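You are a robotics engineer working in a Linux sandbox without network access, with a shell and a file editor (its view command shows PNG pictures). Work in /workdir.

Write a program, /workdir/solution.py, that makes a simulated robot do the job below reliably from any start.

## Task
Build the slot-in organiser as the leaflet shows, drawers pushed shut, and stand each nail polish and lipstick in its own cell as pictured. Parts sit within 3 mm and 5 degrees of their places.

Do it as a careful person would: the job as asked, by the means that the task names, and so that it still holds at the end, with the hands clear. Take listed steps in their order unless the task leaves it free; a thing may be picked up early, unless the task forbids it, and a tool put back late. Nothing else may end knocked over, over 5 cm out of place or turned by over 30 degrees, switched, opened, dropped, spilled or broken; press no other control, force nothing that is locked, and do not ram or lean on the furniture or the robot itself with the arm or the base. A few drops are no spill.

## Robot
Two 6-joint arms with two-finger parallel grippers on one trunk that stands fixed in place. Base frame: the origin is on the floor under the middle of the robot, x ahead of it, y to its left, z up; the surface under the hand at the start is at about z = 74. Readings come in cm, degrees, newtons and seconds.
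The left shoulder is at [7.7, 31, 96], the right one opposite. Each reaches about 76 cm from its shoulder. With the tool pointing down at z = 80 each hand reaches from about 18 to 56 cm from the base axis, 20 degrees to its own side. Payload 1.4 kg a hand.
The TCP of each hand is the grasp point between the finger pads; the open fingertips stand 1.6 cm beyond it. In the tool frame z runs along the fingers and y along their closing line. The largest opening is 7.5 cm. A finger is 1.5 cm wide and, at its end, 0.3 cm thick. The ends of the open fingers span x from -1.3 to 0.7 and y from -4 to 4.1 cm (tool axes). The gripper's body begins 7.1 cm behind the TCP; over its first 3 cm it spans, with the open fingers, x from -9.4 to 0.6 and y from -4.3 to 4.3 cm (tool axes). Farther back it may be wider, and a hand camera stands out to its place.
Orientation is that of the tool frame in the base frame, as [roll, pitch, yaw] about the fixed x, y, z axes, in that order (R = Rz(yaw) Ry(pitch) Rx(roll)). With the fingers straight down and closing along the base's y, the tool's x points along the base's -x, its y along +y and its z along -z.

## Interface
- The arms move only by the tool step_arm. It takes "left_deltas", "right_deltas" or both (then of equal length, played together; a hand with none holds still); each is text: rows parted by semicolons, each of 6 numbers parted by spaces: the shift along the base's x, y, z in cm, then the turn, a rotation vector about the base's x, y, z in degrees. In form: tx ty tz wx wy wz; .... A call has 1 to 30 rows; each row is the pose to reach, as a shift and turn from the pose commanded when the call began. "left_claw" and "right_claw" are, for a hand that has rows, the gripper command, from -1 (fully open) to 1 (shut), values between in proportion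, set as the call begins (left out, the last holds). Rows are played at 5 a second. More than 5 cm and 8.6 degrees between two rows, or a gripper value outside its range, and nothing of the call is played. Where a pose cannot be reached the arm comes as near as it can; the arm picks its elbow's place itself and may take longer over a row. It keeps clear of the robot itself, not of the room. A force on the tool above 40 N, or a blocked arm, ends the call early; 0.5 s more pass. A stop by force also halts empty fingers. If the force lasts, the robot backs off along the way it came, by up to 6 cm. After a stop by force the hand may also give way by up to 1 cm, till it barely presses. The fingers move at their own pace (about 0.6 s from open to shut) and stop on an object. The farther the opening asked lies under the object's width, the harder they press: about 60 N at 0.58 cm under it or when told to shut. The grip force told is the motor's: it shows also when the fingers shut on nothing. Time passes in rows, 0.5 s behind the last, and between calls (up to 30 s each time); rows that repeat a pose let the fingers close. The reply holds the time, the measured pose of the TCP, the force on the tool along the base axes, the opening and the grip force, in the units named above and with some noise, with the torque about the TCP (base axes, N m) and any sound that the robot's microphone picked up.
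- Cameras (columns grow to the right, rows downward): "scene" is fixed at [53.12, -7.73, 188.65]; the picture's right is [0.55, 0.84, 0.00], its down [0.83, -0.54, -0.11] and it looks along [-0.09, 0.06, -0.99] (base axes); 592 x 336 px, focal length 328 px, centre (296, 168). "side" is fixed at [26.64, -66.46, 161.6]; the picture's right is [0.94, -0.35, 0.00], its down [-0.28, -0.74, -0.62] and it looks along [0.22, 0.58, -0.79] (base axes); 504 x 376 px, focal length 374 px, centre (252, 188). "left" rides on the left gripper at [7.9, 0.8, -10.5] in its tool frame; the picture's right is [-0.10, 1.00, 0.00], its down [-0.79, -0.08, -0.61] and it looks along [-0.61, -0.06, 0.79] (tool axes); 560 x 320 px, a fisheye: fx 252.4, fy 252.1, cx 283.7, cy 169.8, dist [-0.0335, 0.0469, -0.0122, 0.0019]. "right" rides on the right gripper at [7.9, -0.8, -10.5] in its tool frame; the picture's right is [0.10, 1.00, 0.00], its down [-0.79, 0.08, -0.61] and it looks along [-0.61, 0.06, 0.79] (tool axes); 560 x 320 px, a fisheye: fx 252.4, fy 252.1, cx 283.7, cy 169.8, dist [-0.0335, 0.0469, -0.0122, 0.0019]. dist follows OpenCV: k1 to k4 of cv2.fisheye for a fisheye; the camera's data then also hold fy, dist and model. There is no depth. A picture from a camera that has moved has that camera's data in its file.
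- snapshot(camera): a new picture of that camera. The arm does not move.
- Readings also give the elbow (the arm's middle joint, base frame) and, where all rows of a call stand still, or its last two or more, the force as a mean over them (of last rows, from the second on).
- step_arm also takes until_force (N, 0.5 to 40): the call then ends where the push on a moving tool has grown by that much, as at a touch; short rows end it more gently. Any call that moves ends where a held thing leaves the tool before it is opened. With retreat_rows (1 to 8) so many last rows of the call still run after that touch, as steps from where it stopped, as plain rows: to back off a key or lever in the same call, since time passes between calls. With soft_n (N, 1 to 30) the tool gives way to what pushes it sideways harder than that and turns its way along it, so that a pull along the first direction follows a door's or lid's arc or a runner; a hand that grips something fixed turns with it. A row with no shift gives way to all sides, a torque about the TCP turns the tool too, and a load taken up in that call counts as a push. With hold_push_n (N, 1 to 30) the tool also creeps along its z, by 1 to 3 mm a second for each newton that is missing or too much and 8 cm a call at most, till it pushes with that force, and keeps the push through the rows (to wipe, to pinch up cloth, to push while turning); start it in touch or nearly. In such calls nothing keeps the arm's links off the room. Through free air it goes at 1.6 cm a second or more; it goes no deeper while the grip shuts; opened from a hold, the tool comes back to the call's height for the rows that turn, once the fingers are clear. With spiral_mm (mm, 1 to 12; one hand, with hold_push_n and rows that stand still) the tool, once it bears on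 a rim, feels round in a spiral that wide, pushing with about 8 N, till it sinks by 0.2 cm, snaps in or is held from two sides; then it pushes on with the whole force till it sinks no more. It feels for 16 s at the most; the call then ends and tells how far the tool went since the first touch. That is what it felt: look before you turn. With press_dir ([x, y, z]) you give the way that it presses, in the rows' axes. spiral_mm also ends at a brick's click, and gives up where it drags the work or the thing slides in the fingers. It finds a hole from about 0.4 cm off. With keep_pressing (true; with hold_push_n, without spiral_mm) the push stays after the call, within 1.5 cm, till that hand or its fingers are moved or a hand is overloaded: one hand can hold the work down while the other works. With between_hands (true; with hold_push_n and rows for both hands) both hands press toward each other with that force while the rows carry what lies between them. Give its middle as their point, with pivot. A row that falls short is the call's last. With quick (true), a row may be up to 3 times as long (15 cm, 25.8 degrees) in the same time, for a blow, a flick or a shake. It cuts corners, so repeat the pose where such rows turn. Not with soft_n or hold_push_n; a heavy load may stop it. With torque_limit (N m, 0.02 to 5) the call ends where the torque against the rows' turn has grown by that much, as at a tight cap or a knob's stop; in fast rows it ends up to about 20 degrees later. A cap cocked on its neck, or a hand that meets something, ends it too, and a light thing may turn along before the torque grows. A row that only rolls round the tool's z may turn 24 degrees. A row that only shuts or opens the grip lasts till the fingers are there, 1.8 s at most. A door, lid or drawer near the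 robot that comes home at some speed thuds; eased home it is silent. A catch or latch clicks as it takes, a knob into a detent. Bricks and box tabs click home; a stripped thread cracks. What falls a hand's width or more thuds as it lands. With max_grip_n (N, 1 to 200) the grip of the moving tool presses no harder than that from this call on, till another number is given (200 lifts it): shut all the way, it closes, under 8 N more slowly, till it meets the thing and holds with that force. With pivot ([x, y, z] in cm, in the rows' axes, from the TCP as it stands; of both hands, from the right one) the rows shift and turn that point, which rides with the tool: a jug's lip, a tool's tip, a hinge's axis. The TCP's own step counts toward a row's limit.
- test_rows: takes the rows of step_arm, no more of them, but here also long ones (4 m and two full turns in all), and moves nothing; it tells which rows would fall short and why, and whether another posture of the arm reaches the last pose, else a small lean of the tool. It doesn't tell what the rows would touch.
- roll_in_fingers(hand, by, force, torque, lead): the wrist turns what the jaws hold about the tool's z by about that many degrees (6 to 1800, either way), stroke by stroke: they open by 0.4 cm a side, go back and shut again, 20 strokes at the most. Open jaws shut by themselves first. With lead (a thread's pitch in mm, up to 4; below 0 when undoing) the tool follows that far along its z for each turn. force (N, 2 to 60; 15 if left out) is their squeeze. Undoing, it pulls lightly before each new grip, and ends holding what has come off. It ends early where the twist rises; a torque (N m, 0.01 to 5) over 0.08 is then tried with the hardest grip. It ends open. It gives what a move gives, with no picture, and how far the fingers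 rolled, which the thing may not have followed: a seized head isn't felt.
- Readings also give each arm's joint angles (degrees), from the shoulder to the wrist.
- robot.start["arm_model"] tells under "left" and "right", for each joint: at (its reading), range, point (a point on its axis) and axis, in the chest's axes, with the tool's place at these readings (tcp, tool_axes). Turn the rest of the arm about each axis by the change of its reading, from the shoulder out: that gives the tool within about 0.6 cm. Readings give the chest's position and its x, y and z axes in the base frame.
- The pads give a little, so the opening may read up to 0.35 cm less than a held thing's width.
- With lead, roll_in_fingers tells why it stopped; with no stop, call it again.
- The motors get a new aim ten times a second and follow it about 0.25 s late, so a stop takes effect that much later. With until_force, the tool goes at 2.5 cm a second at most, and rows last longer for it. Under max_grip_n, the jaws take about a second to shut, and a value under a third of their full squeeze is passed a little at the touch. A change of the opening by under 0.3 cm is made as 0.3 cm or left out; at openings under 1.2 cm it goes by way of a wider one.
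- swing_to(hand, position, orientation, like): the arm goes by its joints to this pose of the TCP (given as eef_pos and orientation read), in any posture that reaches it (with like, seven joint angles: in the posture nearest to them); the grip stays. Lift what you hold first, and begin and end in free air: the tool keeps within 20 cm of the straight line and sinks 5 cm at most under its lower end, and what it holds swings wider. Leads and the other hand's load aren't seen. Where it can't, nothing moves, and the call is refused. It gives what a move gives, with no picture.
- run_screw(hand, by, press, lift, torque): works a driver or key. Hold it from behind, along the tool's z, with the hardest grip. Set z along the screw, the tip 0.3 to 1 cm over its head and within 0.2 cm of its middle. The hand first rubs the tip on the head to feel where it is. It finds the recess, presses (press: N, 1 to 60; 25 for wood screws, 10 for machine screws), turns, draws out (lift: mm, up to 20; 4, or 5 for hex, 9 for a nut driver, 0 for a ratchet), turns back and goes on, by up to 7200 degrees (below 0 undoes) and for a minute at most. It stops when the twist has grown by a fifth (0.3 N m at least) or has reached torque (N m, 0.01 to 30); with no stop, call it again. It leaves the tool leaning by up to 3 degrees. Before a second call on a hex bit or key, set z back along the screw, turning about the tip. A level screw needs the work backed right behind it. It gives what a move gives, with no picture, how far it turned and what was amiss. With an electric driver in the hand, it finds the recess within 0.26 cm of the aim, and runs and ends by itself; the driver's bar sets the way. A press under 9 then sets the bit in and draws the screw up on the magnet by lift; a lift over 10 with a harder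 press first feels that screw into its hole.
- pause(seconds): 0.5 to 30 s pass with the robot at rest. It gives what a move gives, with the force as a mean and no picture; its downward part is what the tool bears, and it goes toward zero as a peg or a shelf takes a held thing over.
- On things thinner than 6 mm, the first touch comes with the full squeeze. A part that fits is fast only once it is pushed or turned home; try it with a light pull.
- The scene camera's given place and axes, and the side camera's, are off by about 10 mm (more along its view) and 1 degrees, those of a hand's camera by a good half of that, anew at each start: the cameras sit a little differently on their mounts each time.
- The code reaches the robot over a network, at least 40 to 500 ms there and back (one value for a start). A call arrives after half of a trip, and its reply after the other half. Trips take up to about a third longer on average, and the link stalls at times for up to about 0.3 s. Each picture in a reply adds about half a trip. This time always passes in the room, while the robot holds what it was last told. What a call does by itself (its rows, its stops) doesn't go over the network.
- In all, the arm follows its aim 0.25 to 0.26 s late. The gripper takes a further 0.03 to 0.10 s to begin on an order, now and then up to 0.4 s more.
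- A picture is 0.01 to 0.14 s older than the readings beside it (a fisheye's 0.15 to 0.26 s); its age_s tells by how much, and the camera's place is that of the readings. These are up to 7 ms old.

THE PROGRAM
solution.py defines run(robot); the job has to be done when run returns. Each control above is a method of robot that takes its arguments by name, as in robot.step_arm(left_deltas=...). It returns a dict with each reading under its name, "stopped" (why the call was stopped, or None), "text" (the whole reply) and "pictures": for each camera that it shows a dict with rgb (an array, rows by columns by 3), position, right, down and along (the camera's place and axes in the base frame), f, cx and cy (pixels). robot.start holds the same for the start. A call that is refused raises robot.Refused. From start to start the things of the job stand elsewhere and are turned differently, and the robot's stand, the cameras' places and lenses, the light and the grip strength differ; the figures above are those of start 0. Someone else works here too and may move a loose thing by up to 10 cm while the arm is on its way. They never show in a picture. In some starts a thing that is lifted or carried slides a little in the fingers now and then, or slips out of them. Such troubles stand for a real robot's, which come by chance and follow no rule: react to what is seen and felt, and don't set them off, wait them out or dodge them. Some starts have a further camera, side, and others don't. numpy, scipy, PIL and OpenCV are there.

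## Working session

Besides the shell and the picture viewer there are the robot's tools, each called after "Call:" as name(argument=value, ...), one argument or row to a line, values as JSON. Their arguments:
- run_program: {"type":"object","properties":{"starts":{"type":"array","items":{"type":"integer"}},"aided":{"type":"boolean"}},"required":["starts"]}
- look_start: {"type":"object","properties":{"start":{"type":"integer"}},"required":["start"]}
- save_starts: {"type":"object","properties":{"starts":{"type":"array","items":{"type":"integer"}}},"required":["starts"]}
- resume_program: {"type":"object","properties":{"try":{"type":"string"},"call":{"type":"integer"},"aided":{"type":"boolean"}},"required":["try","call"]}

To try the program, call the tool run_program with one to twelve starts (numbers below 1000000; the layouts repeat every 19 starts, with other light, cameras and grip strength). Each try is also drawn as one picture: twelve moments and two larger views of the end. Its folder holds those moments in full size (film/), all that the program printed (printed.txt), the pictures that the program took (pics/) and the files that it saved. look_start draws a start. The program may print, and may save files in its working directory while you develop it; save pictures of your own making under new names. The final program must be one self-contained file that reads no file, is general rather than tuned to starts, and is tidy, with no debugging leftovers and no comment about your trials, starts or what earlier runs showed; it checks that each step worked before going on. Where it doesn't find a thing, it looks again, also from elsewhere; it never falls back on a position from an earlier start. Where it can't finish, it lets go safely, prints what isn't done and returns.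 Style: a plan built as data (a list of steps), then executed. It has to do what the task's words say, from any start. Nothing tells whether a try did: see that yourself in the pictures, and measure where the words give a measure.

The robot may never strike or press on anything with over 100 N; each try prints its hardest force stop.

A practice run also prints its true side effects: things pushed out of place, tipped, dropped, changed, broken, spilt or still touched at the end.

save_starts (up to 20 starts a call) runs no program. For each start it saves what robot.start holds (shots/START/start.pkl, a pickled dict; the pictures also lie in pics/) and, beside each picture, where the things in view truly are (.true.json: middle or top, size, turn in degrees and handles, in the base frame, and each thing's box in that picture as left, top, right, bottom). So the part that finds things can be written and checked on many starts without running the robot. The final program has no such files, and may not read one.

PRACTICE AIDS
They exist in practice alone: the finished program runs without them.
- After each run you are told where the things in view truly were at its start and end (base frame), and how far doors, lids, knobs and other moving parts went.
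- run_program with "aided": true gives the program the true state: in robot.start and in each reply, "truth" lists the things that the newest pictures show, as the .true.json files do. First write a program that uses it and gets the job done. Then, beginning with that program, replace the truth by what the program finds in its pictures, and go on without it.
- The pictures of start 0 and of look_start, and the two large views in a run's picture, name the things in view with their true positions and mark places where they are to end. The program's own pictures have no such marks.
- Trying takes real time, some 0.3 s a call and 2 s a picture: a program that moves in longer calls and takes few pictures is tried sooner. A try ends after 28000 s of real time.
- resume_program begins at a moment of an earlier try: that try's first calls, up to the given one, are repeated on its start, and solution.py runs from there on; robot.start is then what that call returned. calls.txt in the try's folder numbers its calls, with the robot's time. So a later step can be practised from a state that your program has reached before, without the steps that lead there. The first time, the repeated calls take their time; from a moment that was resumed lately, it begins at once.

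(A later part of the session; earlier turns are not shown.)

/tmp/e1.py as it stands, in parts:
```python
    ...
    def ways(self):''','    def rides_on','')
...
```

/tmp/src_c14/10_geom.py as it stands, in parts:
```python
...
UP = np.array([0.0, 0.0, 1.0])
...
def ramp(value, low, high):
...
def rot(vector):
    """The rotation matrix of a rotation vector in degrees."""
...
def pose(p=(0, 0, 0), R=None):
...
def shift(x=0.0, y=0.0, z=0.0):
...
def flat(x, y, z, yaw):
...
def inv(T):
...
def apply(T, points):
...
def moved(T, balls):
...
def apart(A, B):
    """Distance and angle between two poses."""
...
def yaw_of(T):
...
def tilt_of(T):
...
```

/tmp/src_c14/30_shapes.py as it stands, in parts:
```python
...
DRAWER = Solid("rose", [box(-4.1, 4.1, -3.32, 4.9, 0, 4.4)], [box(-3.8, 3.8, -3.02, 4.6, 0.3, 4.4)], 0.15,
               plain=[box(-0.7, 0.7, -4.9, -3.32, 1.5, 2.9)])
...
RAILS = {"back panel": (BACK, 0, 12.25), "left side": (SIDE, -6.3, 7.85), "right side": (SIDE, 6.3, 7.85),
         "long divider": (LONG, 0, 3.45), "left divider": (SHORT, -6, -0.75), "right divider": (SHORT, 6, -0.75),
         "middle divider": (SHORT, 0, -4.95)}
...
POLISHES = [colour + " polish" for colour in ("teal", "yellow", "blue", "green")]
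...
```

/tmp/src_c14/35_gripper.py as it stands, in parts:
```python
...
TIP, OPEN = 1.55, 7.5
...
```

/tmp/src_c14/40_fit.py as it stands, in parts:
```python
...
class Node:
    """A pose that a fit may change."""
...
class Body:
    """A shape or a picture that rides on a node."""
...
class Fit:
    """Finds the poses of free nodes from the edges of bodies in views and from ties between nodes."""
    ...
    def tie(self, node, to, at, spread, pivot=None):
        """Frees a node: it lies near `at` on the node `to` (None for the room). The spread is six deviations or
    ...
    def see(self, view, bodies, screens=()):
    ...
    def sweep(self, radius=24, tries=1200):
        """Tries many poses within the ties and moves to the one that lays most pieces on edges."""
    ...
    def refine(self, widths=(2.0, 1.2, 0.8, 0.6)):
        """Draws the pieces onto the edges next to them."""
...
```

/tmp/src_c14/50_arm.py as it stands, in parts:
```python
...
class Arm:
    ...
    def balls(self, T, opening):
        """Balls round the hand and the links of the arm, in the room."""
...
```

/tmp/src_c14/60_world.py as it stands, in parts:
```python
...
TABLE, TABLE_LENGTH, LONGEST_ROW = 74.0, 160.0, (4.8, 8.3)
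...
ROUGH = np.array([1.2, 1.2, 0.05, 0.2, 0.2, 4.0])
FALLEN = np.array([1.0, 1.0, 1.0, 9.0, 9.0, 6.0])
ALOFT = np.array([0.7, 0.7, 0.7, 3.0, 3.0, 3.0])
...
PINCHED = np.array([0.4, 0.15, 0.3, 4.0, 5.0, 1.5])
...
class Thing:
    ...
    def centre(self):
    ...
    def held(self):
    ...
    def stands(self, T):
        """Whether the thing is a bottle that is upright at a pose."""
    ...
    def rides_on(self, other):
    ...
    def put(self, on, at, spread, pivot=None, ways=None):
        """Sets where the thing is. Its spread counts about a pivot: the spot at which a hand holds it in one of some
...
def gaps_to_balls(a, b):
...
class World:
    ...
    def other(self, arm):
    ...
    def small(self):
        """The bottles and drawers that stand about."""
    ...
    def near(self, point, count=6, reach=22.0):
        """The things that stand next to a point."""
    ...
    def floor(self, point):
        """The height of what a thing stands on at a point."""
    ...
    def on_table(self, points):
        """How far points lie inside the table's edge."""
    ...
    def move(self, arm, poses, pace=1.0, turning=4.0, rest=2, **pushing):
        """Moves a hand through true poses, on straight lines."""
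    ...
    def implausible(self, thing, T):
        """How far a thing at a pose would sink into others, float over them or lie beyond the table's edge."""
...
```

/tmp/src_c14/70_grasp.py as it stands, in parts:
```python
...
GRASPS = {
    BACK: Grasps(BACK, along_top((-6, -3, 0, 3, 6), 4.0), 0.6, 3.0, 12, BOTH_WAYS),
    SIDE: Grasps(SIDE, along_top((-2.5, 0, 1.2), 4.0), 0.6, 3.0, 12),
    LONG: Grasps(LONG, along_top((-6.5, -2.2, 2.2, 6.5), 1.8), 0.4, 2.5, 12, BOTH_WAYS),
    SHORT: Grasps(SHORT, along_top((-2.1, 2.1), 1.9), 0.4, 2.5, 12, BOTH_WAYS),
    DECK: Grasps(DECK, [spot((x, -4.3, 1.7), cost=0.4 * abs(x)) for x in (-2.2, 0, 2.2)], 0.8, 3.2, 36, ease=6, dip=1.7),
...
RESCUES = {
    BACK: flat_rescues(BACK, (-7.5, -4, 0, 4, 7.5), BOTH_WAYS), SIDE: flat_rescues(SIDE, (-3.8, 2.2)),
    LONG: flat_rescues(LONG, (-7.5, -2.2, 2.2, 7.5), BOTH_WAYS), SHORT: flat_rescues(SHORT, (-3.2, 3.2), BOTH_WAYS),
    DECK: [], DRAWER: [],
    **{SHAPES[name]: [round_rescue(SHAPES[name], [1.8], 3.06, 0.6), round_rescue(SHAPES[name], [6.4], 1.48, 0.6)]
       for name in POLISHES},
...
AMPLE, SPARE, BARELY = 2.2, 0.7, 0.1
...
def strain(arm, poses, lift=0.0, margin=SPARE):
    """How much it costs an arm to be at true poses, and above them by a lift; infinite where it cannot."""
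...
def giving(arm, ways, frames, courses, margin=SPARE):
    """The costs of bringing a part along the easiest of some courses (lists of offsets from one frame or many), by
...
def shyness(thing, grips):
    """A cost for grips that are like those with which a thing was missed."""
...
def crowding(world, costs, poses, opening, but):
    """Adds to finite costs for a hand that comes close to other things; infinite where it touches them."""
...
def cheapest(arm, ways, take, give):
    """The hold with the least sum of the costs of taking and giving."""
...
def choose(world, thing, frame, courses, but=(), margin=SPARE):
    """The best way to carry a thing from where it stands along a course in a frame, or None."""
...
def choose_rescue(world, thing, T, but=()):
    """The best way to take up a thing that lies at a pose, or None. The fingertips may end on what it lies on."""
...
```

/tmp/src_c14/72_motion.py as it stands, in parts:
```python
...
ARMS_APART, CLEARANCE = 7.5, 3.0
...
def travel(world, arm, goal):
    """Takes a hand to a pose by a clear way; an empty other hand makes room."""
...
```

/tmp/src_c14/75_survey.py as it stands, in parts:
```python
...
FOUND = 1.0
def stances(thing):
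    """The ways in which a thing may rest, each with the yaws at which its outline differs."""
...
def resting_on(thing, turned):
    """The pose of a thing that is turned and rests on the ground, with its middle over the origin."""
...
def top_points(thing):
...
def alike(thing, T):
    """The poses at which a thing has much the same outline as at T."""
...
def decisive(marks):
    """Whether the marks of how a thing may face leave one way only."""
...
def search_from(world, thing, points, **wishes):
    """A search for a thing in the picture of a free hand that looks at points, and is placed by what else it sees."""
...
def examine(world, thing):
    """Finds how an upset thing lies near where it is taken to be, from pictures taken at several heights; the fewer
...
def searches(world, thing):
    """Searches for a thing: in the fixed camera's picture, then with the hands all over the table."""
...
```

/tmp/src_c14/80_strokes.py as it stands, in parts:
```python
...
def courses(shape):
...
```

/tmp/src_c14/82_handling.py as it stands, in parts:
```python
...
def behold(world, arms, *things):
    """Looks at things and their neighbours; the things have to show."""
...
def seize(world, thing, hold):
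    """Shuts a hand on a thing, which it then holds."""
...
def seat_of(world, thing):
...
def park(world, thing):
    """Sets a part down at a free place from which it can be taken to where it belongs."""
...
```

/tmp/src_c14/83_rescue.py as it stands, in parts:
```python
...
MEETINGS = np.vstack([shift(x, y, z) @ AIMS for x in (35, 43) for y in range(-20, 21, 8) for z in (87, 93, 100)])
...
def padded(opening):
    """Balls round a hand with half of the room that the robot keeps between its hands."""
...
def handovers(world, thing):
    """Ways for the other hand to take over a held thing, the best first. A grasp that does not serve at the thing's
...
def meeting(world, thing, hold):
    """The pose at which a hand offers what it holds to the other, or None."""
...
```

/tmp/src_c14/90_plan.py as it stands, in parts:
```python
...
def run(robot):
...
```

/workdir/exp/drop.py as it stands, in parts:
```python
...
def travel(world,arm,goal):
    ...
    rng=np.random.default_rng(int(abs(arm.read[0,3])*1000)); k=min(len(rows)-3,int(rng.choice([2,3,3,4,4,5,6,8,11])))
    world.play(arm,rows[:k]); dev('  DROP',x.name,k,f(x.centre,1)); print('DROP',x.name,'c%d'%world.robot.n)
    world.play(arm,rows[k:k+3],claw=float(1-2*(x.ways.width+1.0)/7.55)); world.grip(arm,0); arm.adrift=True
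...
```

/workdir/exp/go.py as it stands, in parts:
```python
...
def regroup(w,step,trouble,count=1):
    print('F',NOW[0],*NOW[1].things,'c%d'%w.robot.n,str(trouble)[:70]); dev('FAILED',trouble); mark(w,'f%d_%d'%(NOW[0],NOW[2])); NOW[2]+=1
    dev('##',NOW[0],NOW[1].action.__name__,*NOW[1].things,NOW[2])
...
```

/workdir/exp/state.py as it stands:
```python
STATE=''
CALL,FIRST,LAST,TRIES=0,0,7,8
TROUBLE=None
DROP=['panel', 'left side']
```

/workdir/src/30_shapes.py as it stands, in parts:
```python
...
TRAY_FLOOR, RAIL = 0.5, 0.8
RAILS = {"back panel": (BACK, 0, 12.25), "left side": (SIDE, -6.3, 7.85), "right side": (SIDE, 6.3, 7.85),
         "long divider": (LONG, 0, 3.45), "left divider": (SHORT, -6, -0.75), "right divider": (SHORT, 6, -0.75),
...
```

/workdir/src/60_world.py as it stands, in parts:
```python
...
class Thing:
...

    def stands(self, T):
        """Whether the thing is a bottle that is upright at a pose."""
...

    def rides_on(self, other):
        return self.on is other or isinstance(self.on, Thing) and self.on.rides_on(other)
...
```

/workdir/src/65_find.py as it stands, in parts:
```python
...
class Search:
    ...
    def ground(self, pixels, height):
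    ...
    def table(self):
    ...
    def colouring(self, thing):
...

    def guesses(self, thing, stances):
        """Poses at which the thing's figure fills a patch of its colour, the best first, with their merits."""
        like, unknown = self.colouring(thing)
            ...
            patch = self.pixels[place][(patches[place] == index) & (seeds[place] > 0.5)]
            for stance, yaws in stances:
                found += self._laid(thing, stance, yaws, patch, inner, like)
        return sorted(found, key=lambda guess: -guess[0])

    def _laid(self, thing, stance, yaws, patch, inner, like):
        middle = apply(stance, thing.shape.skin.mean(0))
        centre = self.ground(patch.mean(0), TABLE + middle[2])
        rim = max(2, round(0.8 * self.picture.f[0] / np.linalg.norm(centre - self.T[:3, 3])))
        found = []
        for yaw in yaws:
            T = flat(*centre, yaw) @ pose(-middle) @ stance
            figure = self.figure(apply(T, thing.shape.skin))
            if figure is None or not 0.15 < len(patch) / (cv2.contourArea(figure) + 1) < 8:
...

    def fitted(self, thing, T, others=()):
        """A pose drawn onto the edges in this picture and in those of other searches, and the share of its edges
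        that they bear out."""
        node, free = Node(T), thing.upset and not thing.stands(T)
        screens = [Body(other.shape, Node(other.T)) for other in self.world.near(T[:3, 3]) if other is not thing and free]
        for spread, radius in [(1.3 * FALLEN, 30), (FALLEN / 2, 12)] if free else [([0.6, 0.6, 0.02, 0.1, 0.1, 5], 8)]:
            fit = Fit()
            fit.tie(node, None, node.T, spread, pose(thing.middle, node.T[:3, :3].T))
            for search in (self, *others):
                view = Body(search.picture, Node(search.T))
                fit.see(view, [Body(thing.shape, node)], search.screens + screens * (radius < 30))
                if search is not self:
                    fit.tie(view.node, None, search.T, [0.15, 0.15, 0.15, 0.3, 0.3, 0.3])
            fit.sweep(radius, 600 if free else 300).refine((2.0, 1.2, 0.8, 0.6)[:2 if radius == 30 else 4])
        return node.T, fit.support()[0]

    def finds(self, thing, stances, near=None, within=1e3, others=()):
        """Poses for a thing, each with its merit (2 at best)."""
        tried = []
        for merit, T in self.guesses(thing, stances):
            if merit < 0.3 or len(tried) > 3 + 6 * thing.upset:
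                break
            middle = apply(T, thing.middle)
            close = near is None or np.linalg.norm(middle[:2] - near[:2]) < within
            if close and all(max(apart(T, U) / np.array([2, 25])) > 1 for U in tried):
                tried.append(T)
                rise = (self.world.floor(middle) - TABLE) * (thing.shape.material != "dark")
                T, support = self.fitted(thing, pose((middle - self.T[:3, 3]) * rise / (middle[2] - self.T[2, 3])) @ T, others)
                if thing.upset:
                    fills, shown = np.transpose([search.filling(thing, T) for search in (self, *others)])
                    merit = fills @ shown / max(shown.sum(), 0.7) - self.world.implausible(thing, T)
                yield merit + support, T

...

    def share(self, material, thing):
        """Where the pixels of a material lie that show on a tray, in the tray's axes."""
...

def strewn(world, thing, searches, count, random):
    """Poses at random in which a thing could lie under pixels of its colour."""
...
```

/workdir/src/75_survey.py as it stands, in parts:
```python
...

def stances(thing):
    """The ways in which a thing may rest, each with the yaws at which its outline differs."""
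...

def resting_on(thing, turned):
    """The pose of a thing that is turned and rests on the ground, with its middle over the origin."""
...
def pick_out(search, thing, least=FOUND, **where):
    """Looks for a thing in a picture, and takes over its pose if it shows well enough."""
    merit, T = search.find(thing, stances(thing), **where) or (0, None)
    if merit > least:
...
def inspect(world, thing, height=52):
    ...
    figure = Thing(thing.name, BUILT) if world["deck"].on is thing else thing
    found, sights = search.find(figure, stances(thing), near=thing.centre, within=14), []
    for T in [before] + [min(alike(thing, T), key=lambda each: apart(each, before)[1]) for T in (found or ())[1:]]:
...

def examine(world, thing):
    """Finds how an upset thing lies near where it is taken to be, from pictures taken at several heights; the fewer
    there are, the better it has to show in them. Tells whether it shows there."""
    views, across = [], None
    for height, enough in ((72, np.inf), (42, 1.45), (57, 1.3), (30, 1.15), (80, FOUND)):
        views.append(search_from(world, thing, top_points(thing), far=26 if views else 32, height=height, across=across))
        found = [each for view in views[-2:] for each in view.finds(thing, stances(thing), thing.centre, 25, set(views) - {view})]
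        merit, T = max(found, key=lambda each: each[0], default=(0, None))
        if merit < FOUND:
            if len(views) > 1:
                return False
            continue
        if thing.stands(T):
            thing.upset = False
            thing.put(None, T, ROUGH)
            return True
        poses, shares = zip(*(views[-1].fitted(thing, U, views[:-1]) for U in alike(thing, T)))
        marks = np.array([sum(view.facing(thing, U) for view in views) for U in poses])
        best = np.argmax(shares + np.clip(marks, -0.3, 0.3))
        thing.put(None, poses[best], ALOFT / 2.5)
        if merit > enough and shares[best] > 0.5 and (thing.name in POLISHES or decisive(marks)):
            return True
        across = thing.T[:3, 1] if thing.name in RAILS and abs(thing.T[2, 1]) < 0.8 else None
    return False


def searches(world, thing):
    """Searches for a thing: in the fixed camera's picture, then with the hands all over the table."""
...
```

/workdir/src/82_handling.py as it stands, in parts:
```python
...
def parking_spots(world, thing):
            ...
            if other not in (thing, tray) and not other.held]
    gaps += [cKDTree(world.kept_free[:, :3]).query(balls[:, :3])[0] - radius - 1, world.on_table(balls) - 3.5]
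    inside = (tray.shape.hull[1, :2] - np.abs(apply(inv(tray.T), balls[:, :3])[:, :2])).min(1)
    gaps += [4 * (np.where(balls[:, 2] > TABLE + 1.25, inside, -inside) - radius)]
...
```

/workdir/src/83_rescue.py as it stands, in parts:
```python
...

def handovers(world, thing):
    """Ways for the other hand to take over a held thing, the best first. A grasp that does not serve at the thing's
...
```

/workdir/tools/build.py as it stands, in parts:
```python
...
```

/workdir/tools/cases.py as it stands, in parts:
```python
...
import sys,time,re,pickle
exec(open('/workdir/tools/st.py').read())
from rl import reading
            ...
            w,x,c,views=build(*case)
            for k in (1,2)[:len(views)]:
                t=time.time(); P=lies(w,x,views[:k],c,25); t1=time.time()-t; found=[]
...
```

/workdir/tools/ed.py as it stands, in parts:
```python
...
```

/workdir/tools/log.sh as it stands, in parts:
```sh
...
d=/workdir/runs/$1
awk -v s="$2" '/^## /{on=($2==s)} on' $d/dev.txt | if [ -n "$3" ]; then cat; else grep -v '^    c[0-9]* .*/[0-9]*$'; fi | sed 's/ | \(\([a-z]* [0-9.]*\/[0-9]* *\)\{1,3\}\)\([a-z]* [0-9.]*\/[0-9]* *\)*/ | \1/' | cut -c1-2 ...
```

```bash
cd /workdir && cat > /tmp/e.py <<'EOF'
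exec(open('/workdir/tools/ed.py').read())
between('65_find','    def fitted(','    def share(','''    def fitted(self, thing, T, others=()):
        """A pose drawn onto the edges in this picture and in those of other searches, and the share of its edges
        that they bear out."""
        node, fit, free = Node(T), Fit(), thing.upset and not thing.stands(T)
        screens = [Body(other.shape, Node(other.T)) for other in self.world.near(T[:3, 3]) if other is not thing and free]
        fit.tie(node, None, T, ALOFT / 1.5 if free else [0.6, 0.6, 0.02, 0.1, 0.1, 5], pose(thing.middle, T[:3, :3].T))
        for search in (self, *others):
            view = Body(search.picture, Node(search.T))
            fit.see(view, [Body(thing.shape, node)], search.screens + screens)
            if search is not self:
                fit.tie(view.node, None, search.T, [0.15, 0.15, 0.15, 0.3, 0.3, 0.3])
        fit.sweep(8 + 4 * free, 600 if free else 300).refine()
        return node.T, fit.support()[0]

    def find(self, thing, near=None, within=1e3):
        """The best pose for a thing with its merit (2 at best), or None."""
        if thing.upset:
            return Hunt(thing, [self], near, within).best()
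        tried, found = [], []
        for merit, T in self.guesses(thing):
            if merit < 0.3 or len(tried) > 3:
                break
            middle = apply(T, thing.middle)
            close = near is None or np.linalg.norm(middle[:2] - near[:2]) < within
            if close and all(max(apart(T, U) / np.array([2, 25])) > 1 for U in tried):
                tried.append(T)
                rise = (self.world.floor(middle) - TABLE) * (thing.shape.material != "dark")
                T, support = self.fitted(thing, pose((middle - self.T[:3, 3]) * rise / (middle[2] - self.T[2, 3])) @ T)
                found.append((merit + support, T))
        return max(found, key=lambda each: each[0], default=None)

''')
sub('65_find','''    def guesses(self, thing, stances):
        """Poses at which the thing's figure fills''','''    def guesses(self, thing):
        """Upright poses at which the thing's figure fills''')
sub('65_find','''            for stance, yaws in stances:
                found += self._laid(thing, stance, yaws, patch, inner, like)
''','''            found += self._laid(thing, patch, inner, like)
''')
sub('65_find','''    def _laid(self, thing, stance, yaws, patch, inner, like):
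        middle = apply(stance, thing.shape.skin.mean(0))
''','''    def _laid(self, thing, patch, inner, like):
        middle = thing.shape.skin.mean(0)
''')
sub('65_find','''        for yaw in yaws:
            T = flat(*centre, yaw) @ pose(-middle) @ stance
''','''        for yaw in [0] if isinstance(thing.shape, Round) else range(0, 90 if thing.shape is DRAWER else 180, 10):
            T = flat(*centre, yaw) @ pose(-middle)
''')
between('65_find','def strewn(',None,'''class Hunt:
    """The search for a thing that may lie in any way, in some pictures: for the poses at which its figure covers most
    of what has its colour, and little else."""

    def __init__(self, thing, searches, near=None, within=1e3):
        self.thing, self.searches, self.near, self.within = thing, searches, near, within
        self.middle, self.size = thing.shape.skin.mean(0), np.ptp(thing.shape.skin, axis=0)
        self.images = [(like, ~unknown - like) for like, unknown in (search.colouring(thing) for search in searches)]
        self.random = np.random.default_rng(len(searches))

    def _lowest(self, poses):
        return (self.thing.shape.skin @ poses[:, 2, :3].T).min(0) + poses[:, 2, 3]

    def _strewn(self, search, pixels, count):
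        """Poses at random under some pixels, half of them with a face down."""
        angles = self.random.uniform(0, 360, (count, 3))
        angles[:, 1] = self.random.normal(0, 15, count)
        angles[::2, :2] = np.round(angles[::2, :2] / 90) * 90
        poses = np.tile(np.eye(4), (count, 1, 1))
        poses[:, :3, :3] = Rotation.from_euler("xyz", angles, degrees=True).as_matrix()
        poses[:, :3, 3] = -poses[:, :3, :3] @ self.middle
        heights = TABLE + self.random.exponential(1.0, count) - self._lowest(poses)
        poses[:, :3, 3] += search.ground(self.random.choice(pixels, count), heights[:, None])
        return poses

    def _jittered(self, poses, blur, count):
        jitter = blur * self.random.normal(size=(count, 6)) * (self.random.random((count, 6)) < 0.6)
        steps, levers = np.tile(np.eye(4), (count, 1, 1)), np.sqrt(self.size @ self.size - self.size**2) / 2
        steps[:, :3, :3] = Rotation.from_rotvec(jitter[:, 3:] / levers).as_matrix()
        steps[:, :3, 3] = self.middle - steps[:, :3, :3] @ self.middle + 0.7 * jitter[:, :3]
        return np.vstack([poses, poses[np.arange(count) % len(poses)] @ steps])

    def merits(self, poses, strict=1.0):
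        """How well the figure at each pose fits; the stricter, the more its outline counts."""
        shape, total = self.thing.shape, 0
        for search, (like, unlike) in zip(self.searches, self.images):
            total += search.covered(shape, 0, poses, like - (0.3 + strict) * unlike) / np.sort(self.size)[1:].prod()
            for grown, image in ((-0.15, unlike), (0.45, like)) if strict > 0.3 else ():
                total -= 0.6 * strict * search.covered(shape, grown, poses, image) / self.size.sum()
        height = self._lowest(poses) - TABLE
        far = 0 if self.near is None else np.linalg.norm(poses[:, :2, :3] @ self.middle + poses[:, :2, 3] - self.near[:2], axis=1)
        return total / len(self.searches) - ramp(height, 0, -2) - 0.2 * ramp(height, 1.3, 9) - ramp(far / self.within, 0.5, 2)

    def _leaders(self, poses, strict, count):
        """The best poses that differ from each other."""
        R, marks, chosen = poses[:, :3, :3], self.merits(poses, strict), []
        bulk = ((R * self.size**2) @ R.swapaxes(1, 2)).reshape(-1, 9) / (4 * self.size.max())
        traits = np.c_[R @ self.middle + poses[:, :3, 3], bulk]
        while len(chosen) < count and np.isfinite(marks).any():
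            chosen.append(np.argmax(marks))
            marks[np.linalg.norm(traits - traits[chosen[-1]], axis=1) < 1.2] = -np.inf
        return poses[chosen]

    def candidates(self):
        seeds = [(search, search.pixels[(like > 0.5) & search.area]) for search, (like, _) in zip(self.searches, self.images)]
        seeds = [(search, pixels) for search, pixels in seeds if len(pixels)]
        if not seeds:
            return []
        crowd = np.vstack([self._strewn(search, pixels, 5000 // len(seeds)) for search, pixels in seeds])
        for blur, count in zip(np.geomspace(1.5, 0.12, 12), (40, 30, 24, 18, 14, 10, 8, 6, 5, 5, 4, 4)):
            crowd = self._jittered(self._leaders(crowd, min(1.0, 0.4 / blur), count), blur, 1000)
        return self._leaders(crowd, 1.0, 4)

    def judged(self, T):
        """The merit (2 at best) of a pose after it has been drawn onto the edges, and that pose."""
        last = self.searches[-1]
        T, support = last.fitted(self.thing, T, self.searches[:-1])
        fills, shown = np.transpose([search.filling(self.thing, T) for search in self.searches])
        return support + fills @ shown / max(shown.sum(), 0.7) - last.world.implausible(self.thing, T), T

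    def best(self):
        """The best pose with its merit, or None."""
        found = [self.judged(T) for T in self.candidates()]
        return max(found, key=lambda each: each[0] + self.merits(each[1][None])[0], default=None)
''')
EOF
python3 /tmp/e.py; python3 - <<'EOF'
s=open('/workdir/tools/cases.py').read()
i=s.index("            for k in (1,2)")
s=s[:i]+'''            for k in ([int(q) for q in os.environ.get('K','2').split(',')]):
                if k>len(views): continue
                t=time.time(); h=Hunt(x,views[:k],c,25); r=h.best()
                if r: x.put(None,r[1],FALLEN); print(run[9:],case[1],k,'m %.2f s %.2f'%(r[0],h.merits(r[1][None])[0]),told(x,w),'%.0fs'%(time.time()-t))
                else: print(run[9:],case[1],k,None)
'''
open('/workdir/tools/cases.py','w').write(s)
EOF
python3 tools/cases.py 034_start5{0,1,2,3,4,5} 033_start48 2>&1 | cut -c1-180
```

```text
50 f4_0 2 m 1.79 s 0.66 bacpan c[53.1 7.8 74.4] yaw -92 tilt 90 err[-0.1 0.6 0.1] true yaw -92.0 tilt 90 z 74.1-74.7/[74.0, 74.6] 1s
50 f5_0 2 m 1.62 s 0.42 lefsid c[51.8 38.0 76.7] yaw 90 tilt 64 err[-0.3 0.6 0.0] true yaw -90.0 tilt 64 z 75.1-78.3/[75.1, 78.3] 1s
51 f4_0 2 m 1.75 s 0.58 bacpan c[53.7 8.0 75.8] yaw -98 tilt 94 err[-0.0 -0.2 0.0] true yaw -99.0 tilt 86 z 75.3-76.3/[75.1, 76.4] 1s
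51 f5_0 2 m 1.59 s 0.66 lefsid c[59.1 12.4 75.3] yaw 112 tilt 80 err[0.1 -0.7 0.1] true yaw -68.0 tilt 100 z 73.9-76.7/[74.0, 76.3] 1s
52 f4_0 2 m 1.56 s 0.11 bacpan c[54.3 19.3 77.7] yaw -88 tilt 34 err[-0.6 0.2 0.1] true yaw -90.0 tilt 34 z 74.8-80.6/[75.0, 80.3] 1s
53 f4_0 2 m 1.80 s 0.20 bacpan c[49.6 8.4 75.2] yaw 89 tilt 104 err[-0.1 -0.0 0.1] true yaw -92.0 tilt 104 z 74.1-76.3/[74.0, 76.2] 1s
53 f4_1 2 m 1.69 s 0.34 bacpan c[55.9 13.0 74.3] yaw -90 tilt 90 err[-0.0 0.1 0.0] true yaw -90.0 tilt 90 z 74.0-74.7/[74.0, 74.6] 1s
54 f4_0 2 m 1.67 s 0.13 bacpan c[54.1 18.0 77.3] yaw -90 tilt 141 err[0.2 -0.1 0.0] true yaw -90.0 tilt 39 z 74.5-80.2/[74.4, 80.1] 1s
54 f5_0 2 m 1.70 s 0.20 lefsid c[52.7 28.2 77.5] yaw 91 tilt 8 err[0.1 0.2 0.0] true yaw -90.0 tilt 9 z 74.5-80.6/[74.5, 80.5] 1s
55 f4_0 2 m 1.55 s 0.08 bacpan c[54.9 29.7 77.8] yaw 89 tilt 38 err[-0.4 0.4 0.7] true yaw -90.0 tilt 35 z 74.9-80.7/[74.4, 79.7] 1s
48 f6_0 2 m 1.61 s 0.57 rigsid c[51.1 17.9 76.1] yaw 93 tilt 90 err[-0.3 -0.0 -0.0] true yaw -88.0 tilt 90 z 73.9-78.2/[74.0, 78.2] 1s
48 f6_1 2 m 1.56 s 0.35 rigsid c[51.0 18.0 76.8] yaw 91 tilt 87 err[-0.4 0.1 0.7] true yaw -88.0 tilt 90 z 74.4-79.1/[74.0, 78.2] 1s
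48 f6_2 2 m -0.04 s -0.03 rigsid c[40.5 -3.3 79.0] yaw 157 tilt 144 err[-2.2 -14.8 1.2] true yaw 0.0 tilt 0 z 74.4-83.6/[74.8, 80.8] 1s
48 f6_3 2 m 1.60 s 0.54 rigsid c[51.1 17.9 76.1] yaw 93 tilt 90 err[-0.3 -0.0 -0.0] true yaw -88.0 tilt 90 z 74.0-78.2/[74.0, 78.2] 1s
```

```bash
cd /workdir && cat > /tmp/e.py <<'EOF'
exec(open('/workdir/tools/ed.py').read())
between('75_survey','def stances(','def resting_on(','')
sub('75_survey','search.find(thing, stances(thing), **where)','search.find(thing, **where)')
sub('75_survey','search.find(figure, stances(thing), near=','search.find(figure, near=')
between('75_survey','def examine(','def searches(','''def examine(world, thing):
    """Finds how an upset thing lies near where it is taken to be, from pictures taken from several sides; the fewer
    there are, the better it has to show in them. Tells whether it shows there."""
    views, across = [], None
    for height, enough in ((72, np.inf), (45, 1.95), (45, 1.5), (60, 1.3), (30, FOUND)):
        views.append(search_from(world, thing, top_points(thing), far=26 if views else 32, height=height, across=across))
        across = rot(70 * UP) @ (thing.centre - views[-1].T[:3, 3])
        hunt = Hunt(thing, views[-3:], thing.centre, 25)
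        merit, T = hunt.best() or (0, None)
        if merit < FOUND:
            if len(views) > 1:
                return False
            continue
        poses = [hunt.judged(U)[1] for U in alike(thing, T)]
        marks = np.array([sum(view.facing(thing, U) for view in views) for U in poses])
        thing.put(None, poses[np.argmax(marks)], ALOFT / 2.5)
        if merit + hunt.merits(T[None])[0] > enough and (thing.name in POLISHES or decisive(marks)):
            if tilt_of(thing.T) < 5 and thing.T[2, 3] < world.floor(thing.centre) + 0.4 and thing.name not in RAILS:
                thing.upset = False
                thing.put(None, flat(*thing.T[:2, 3], world.floor(thing.centre), yaw_of(thing.T)), ROUGH / 2)
            return True
    return False


''')
sub('65_find','node, fit, free = Node(T), Fit(), thing.upset and not thing.stands(T)','node, fit, free = Node(T), Fit(), thing.upset')
EOF
python3 /tmp/e.py; grep -n "stances\|\.stands(\|\.finds(" src/* tools/dev*.py tools/mock.py | cut -c1-140
cat > /tmp/t.py <<'EOF'
__name__='x'
exec(open('/workdir/tools/cases.py').read())
import pickle
out={}
for run,tag in (('034_start52','f4_0'),('034_start55','f4_0'),('034_start54','f4_0'),('034_start50','f5_0'),('034_start51','f5_0')):
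    case=next(c for c in listing(run) if c[1]==tag); w,x,c,views=build(*case); views=views[:2]
    h=Hunt(x,views,c,25); m,T=h.best(); poses=[h.judged(U)[1] for U in alike(x,T)]; marks=[sum(v.facing(x,U) for v in views) for U in poses]
    x.put(None,poses[np.argmax(marks)],ALOFT/2.5); print(run,np.round(marks,2),told(x,w),'z axis',f(x.T[:3,2]))
    w.robot.n=0; open('/workdir/runs/%s/state_%sx.txt'%(run,tag),'w').write('0\n'+dump(w))
    for nm,hold in (('std',choose(w,x,seat_of(w,x),courses(x.shape),margin=BARELY)),('resc',choose_rescue(w,x,x.T)),('resc-small',choose_rescue(w,x,x.T,w.small()))):
        print('   ',nm,hold and (hold.arm.name,([GRASPS[x.shape]]+RESCUES[x.shape]).index(hold.ways),round(hold.cost,1),f(hold.ways.spots[hold.index][:3,3],1)))
EOF
python3 /tmp/t.py 2>&1 | cut -c1-200
```

```text
src/82_handling.py:143:    yaws = [0] if thing.stands(stance) else range(0, 360, 30)
034_start52 [ 0.7  -0.18] bacpan c[54.4 19.2 77.7] yaw -89 tilt 34 err[-0.5 0.1 0.1] true yaw -90.0 tilt 34 z 74.9-80.4/[75.0, 80.3] z axis [-0.56 -0.02 0.83]
    std None
    resc ('right', 2, np.float64(9.5), '[-9.2 0.0 3.0]')
    resc-small ('right', 2, np.float64(9.5), '[-9.2 0.0 3.0]')
034_start55 [ 0.87 -0.09] bacpan c[54.9 29.7 77.7] yaw 89 tilt 38 err[-0.4 0.4 0.6] true yaw -90.0 tilt 35 z 74.9-80.6/[74.4, 79.7] z axis [-0.62 0.04 0.79]
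    std ('left', 0, np.float64(11.2), '[-6.0 0.0 4.0]')
    resc ('left', 0, np.float64(6.5), '[0.0 0.0 4.0]')
    resc-small ('left', 0, np.float64(6.5), '[0.0 0.0 4.0]')
034_start54 [-0.08  0.82] bacpan c[54.0 18.2 77.7] yaw -91 tilt 42 err[0.1 0.1 0.4] true yaw -90.0 tilt 39 z 74.9-80.5/[74.4, 80.1] z axis [-0.67 0.03 0.75]
    std ('left', 0, np.float64(5.0), '[-3.0 0.0 4.0]')
    resc ('left', 0, np.float64(3.8), '[-3.0 0.0 4.0]')
    resc-small ('left', 0, np.float64(3.8), '[-3.0 0.0 4.0]')
034_start50 [-0.21 -0.22 -0.22  2.41] lefsid c[51.8 38.1 76.7] yaw -90 tilt 64 err[-0.3 0.7 0.0] true yaw -90.0 tilt 64 z 75.2-78.3/[75.1, 78.3] z axis [-0.90 0.00 0.44]
    std None
    resc None
    resc-small ('left', 2, np.float64(14.8), '[-4.0 0.0 3.0]')
034_start51 [-0.24 -0.24  1.9  -0.24] lefsid c[59.1 12.4 75.3] yaw -68 tilt 99 err[0.1 -0.7 0.1] true yaw -68.0 tilt 100 z 73.9-76.7/[74.0, 76.3] z axis [0.90 0.40 -0.16]
    std None
    resc ('left', 1, np.float64(7.9), '[-3.8 0.7 3.0]')
    resc-small ('left', 1, np.float64(7.9), '[-3.8 0.7 3.0]')
```

```bash
cd /workdir && cat > /tmp/t.py <<'EOF'
exec(open('/workdir/tools/st.py').read())
for tag in ('f4_2','f4_3','f4_4'):
    w=state('034_start53',tag); x=w['back panel']; W=[GRASPS[x.shape]]+RESCUES[x.shape]
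    print(tag,x.on.name,W.index(x.ways),f(x.pivot[:3,3],1),'tool in part',f(inv(x.at)[:3,3],1),f(inv(x.at)[:3,2]),'base',f(w['base'].T[:3,3],1),yaw_of(w['base'].T))
    for a in w.arms:
        g=giving(a,W[0],seat_of(w,x),courses(x.shape)); g2=crowding(w,g,seat_of(w,x)@W[0].turns[:,None]@W[0].held,1.8,[x]); print('  give',a.name,np.isfinite(g).sum(),g.min().round(1),np.isfinite(g2).sum(),g2.min().round(1))
    for h in handovers(w,x)[:7]: print('   ',W.index(h.ways),round(h.cost,1),f(h.ways.spots[h.index][:3,3],1),meeting(w,x,h) is not None)
EOF
python3 /tmp/t.py 2>&1 | cut -c1-200; grep -h "SEIZE\|FAILED" runs/034_start53/dev.txt | awk '/dropped/{on=1} on' | sed -n 5,20p | cut -c1-100
```

```text
f4_2 left 2 [-7.5 0.0 1.1] tool in part [-7.5 0.0 -0.5] [0.00 0.00 1.00] base [40.5 -16.0 74.0] -133.73863343817177
  give left 0 inf 0 inf
  give right 126 0.0 126 0.3
    0 0.4 [0.0 0.0 4.0] False
    0 0.4 [0.0 0.0 4.0] False
    0 0.8 [-3.0 0.0 4.0] False
    2 25.0 [-9.2 0.0 3.0] True
    2 25.0 [-9.2 0.0 3.0] True
    2 25.0 [9.2 0.0 3.0] True
    1 25.5 [-7.5 -1.0 3.0] True
f4_3 right 2 [-9.2 0.0 3.0] tool in part [-10.8 0.0 3.0] [1.00 0.00 0.01] base [40.5 -15.9 74.0] -133.7219177271049
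  give left 0 inf 0 inf
  give right 126 0.0 126 0.3
    2 25.0 [-7.5 0.0 1.1] True
    2 25.0 [-7.5 0.0 1.1] True
    2 25.0 [-4.0 0.0 1.1] True
    1 25.5 [-7.5 -1.0 3.0] True
    1 25.5 [-7.5 -1.0 3.0] True
    1 25.5 [-7.5 1.0 3.0] True
    0 30.0 [0.0 0.0 4.0] True
f4_4 left 2 [-7.5 0.0 1.1] tool in part [-7.5 0.0 -0.3] [0.00 0.00 1.00] base [40.5 -15.9 74.0] -133.72253431842725
  give left 0 inf 0 inf
  give right 126 0.0 126 0.3
    0 0.4 [0.0 0.0 4.0] False
    0 0.4 [0.0 0.0 4.0] False
    0 0.8 [-3.0 0.0 4.0] False
    2 25.0 [-9.2 0.0 3.0] True
    2 25.0 [-9.2 0.0 3.0] True
    2 25.0 [9.2 0.0 3.0] True
    1 25.5 [-7.5 -1.0 3.0] True
  SEIZE right ways 2 cost 25.0 [-9.2 0.0 3.0] tool tilt 70
  SEIZE left ways 2 cost 25.0 [-7.5 0.0 1.1] tool tilt 40
FAILED the back panel is not where it was
  SEIZE right ways 2 cost 25.0 [-9.2 0.0 3.0] tool tilt 68
  SEIZE left ways 2 cost 25.0 [-7.5 0.0 1.1] tool tilt 41
  SEIZE right ways 2 cost 25.0 [-9.2 0.0 3.0] tool tilt 68
  SEIZE left ways 2 cost 25.0 [-7.5 0.0 1.1] tool tilt 40
  SEIZE right ways 2 cost 25.0 [-9.2 0.0 3.0] tool tilt 69
  SEIZE left ways 2 cost 25.0 [-7.5 0.0 1.1] tool tilt 41
  SEIZE right ways 2 cost 25.0 [-9.2 0.0 3.0] tool tilt 69
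  SEIZE left ways 2 cost 25.0 [-7.5 0.0 1.1] tool tilt 42
  SEIZE right ways 2 cost 25.0 [-9.2 0.0 3.0] tool tilt 68
FAILED the back panel cannot be carried to its place
  SEIZE left ways 2 cost 25.0 [-7.5 0.0 1.1] tool tilt 40
  SEIZE right ways 2 cost 25.0 [-9.2 0.0 3.0] tool tilt 68
  SEIZE left ways 2 cost 25.0 [-7.5 0.0 1.1] tool tilt 41
```

```bash
cd /workdir && cat > /tmp/e.py <<'EOF'
exec(open('/workdir/tools/ed.py').read())
between('83_rescue','def handovers(',None,'''def handovers(world, thing, giver, grip, width, final):
    """Ways for the other hand to take over a thing from a grip, the best first; final ones serve at the thing's place,
    or let it be stood on the table."""
    taker, standard, seat, holds = world.other(giver), GRASPS[thing.shape], seat_of(world, thing), []
    first = moved(grip, padded(width + 0.6))
    for ways in [standard] + RESCUES[thing.shape] * (not final):
        grips, second = ways.turns[:, None] @ ways.held, padded(ways.opening)
        second = np.vstack([second, second - (0, 0, 4, 0)])
        gaps = np.array([[gaps_to_balls(moved(T, second), first).min() for T in row] for row in grips])
        take, give = np.full(gaps.shape + ways.slant_costs.shape[1:], np.inf), np.zeros(gaps.shape)
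        take[..., take.shape[2] // 2] = np.where(gaps > -0.6, 3 * ramp(gaps, 1.5, -0.6) + shyness(thing, grips), np.inf)
        if final:
            give = crowding(world, giving(taker, ways, seat, courses(thing.shape)), seat @ grips, ways.width + 1.2, [thing])
            give = np.minimum(give, np.inf if thing.name in RAILS else 12)
        for _ in range(3 + 2 * final):
            holds.append(cheapest(taker, ways, take, give))
            take[:, max(0, holds[-1].index - 2):holds[-1].index + 3] = np.inf
    return sorted((hold for hold in holds if np.isfinite(hold.cost)), key=lambda hold: hold.cost)


def meeting(world, thing, giver, grip, hold):
    """The pose at which a hand offers a thing in some grip to the other, or None."""
    taker, places = hold.arm, MEETINGS @ inv(hold.take @ hold.ways.held[hold.index])
    costs = sum(strain(arm, poses @ shift(z=-back), margin=1.5) for back in (0, 7)
                for arm, poses in ((giver, places @ grip), (taker, MEETINGS)))
    over_base = ramp(np.linalg.norm(MEETINGS[:, :2, 3] - world["base"].centre[:2], axis=1), 16, 8)
    costs += 0.08 * MEETINGS[:, 2, 3] + 2 * over_base + np.random.default_rng(thing.losses).uniform(0, 0.5, len(costs))
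    for k in np.argsort(costs)[:min(600, np.isfinite(costs).sum())]:
        a = np.vstack([giver.balls(places[k] @ grip, OPEN / 2), moved(places[k], thing.balls)])
        b = np.vstack([taker.balls(MEETINGS[k] @ shift(z=-back), OPEN) for back in (0, 7)])
        links = min(gaps_to_balls(a[a[:, 3] > 4], b).min(), gaps_to_balls(b[b[:, 3] > 4], a).min())
        if links > 9.5 and world.gaps(np.vstack([a, b])).min() > CLEARANCE:
            return places[k] @ grip
    return None


def relay(world, thing, giver, grip, width, count):
    """The first of so many handovers that end in a final grasp: the new hold and the pose of the offer, or None."""
    for hold in handovers(world, thing, giver, grip, width, count == 1):
        offer, then = meeting(world, thing, giver, grip, hold), hold.ways.held[hold.index]
        if offer is not None and (count == 1 or relay(world, thing, hold.arm, then, hold.ways.width, count - 1)):
            return hold, offer
    return None


def hand_over(world, thing):
    """Passes a held thing to the other hand; where that leads nowhere, lays it down."""
    giver, width = thing.on, thing.ways.width
    plan = next(filter(None, (relay(world, thing, giver, inv(thing.at), width, count) for count in (1, 2, 3))), None)
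    if not plan:
        return park(world, thing)
    travel(world, giver, plan[1])
    thing.spread = PINCHED
    behold(world, [giver], thing)
    thing.spread = ALOFT
    seize(world, thing, plan[0])
    giver.holds = None
    world.grip(giver, width + 1.2)
    world.move(giver, [giver.T @ shift(z=-7)], 0.8)
''')
sub('82_handling','''    gaps += [cKDTree(world.kept_free[:, :3]).query(balls[:, :3])[0] - radius - 1, world.on_table(balls) - 3.5]
''','''    kept = world.kept_free[world.kept_free[:, 2] - world.kept_free[:, 3] < TABLE + 9.5]
    gaps += [cKDTree(kept[kept[:, 3].round() == size, :2]).query(balls[:, :2])[0] - radius - max(1, size - 1)
             for size in np.unique(kept[:, 3].round())] + [world.on_table(balls) - 3.5]
''')
sub('82_handling','yaws = [0] if thing.stands(stance) else','yaws = [0] if isinstance(thing.shape, Round) and tilt_of(stance) < 1 else')
between('60_world','    def stands(self, T):','    def rides_on(','')
EOF
python3 /tmp/e.py; cat > /tmp/t.py <<'EOF'
import time
exec(open('/workdir/tools/st.py').read())
for tag in ('f4_2','f4_3'):
    w=state('034_start53',tag); x=w['back panel']; W=[GRASPS[x.shape]]+RESCUES[x.shape]
    for n in (1,2,3):
        t=time.time(); r=relay(w,x,x.on,inv(x.at),x.ways.width,n); print(tag,n,r and (W.index(r[0].ways),f(r[0].ways.spots[r[0].index][:3,3],1)),'%.1fs'%(time.time()-t))
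        if r: break
EOF
python3 /tmp/t.py 2>&1 | cut -c1-200; python3 tools/mock.py st/3/s.txt 2>&1 | tail -2 | cut -c1-200
```

```text
f4_2 1 None 1.4s
f4_2 2 None 2.7s
f4_2 3 (2, '[-9.2 0.0 3.0]') 7.3s
f4_3 1 None 0.0s
f4_3 2 (1, '[-7.5 -1.0 3.0]') 6.1s
3 calls 282 pics 189 t 942 cpu 29 1:site(40,-6|-105) pull 0.0
```

```bash
cd /workdir && sed -i "s/; print('DROP',x.name,'c%d'%world.robot.n)//" exp/drop.py && sed -i "s/    print('F',NOW\[0\],\*NOW\[1\].things,'c%d'%w.robot.n,str(trouble)\[:70\]); dev/    str(trouble)=='dropped' or print('F',NOW[0],'c%d'%w.robot.n,str(trouble)[:60]); dev/" exp/go.py && cat > tools/chain.sh <<'EOF'
#!/bin/bash
# chain.sh run [step] : the rescue chain of each troubled step (all of it for one step)
if [ -n "$2" ]; then awk -v s="$2" '/^## /{on=($2==s)} on' /workdir/runs/$1/dev.txt | grep "EXAMINED\|SEIZE\|HAND_OVER\|DRAW_OUT\|DROP\|FAILED\|^== f" | cut -c1-140 | head -${3:-30}
else awk '/^## /{if($2!=s){if(t~/[DF]/)printf "%s:%s ",s,t; t=""}; s=$2} /  DROP/{t=t"D"} /EXAMINED True/{t=t"e"} /EXAMINED False/{t=t"x"} /SEIZE/{t=t substr($2,1,1) $4} /DRAW_OUT/{t=t"w"} /^FAILED/&&!/dropped/{t=t"F"} END{if(t~/[DF]/)printf "%s:%s",s,t; print ""}' /workdir/runs/$1/dev.txt | cut -c1-600; fi
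EOF
chmod +x tools/chain.sh; tools/chain.sh 034_start51; DROP="panel,side,deck,drawer,divider,polish,lipstick" python3 tools/go.py 99 6
```

```text
4:r0Del1r0Fr0 5:l0DewFwFwFwFwFwFwF
3374 lines
call 0
```

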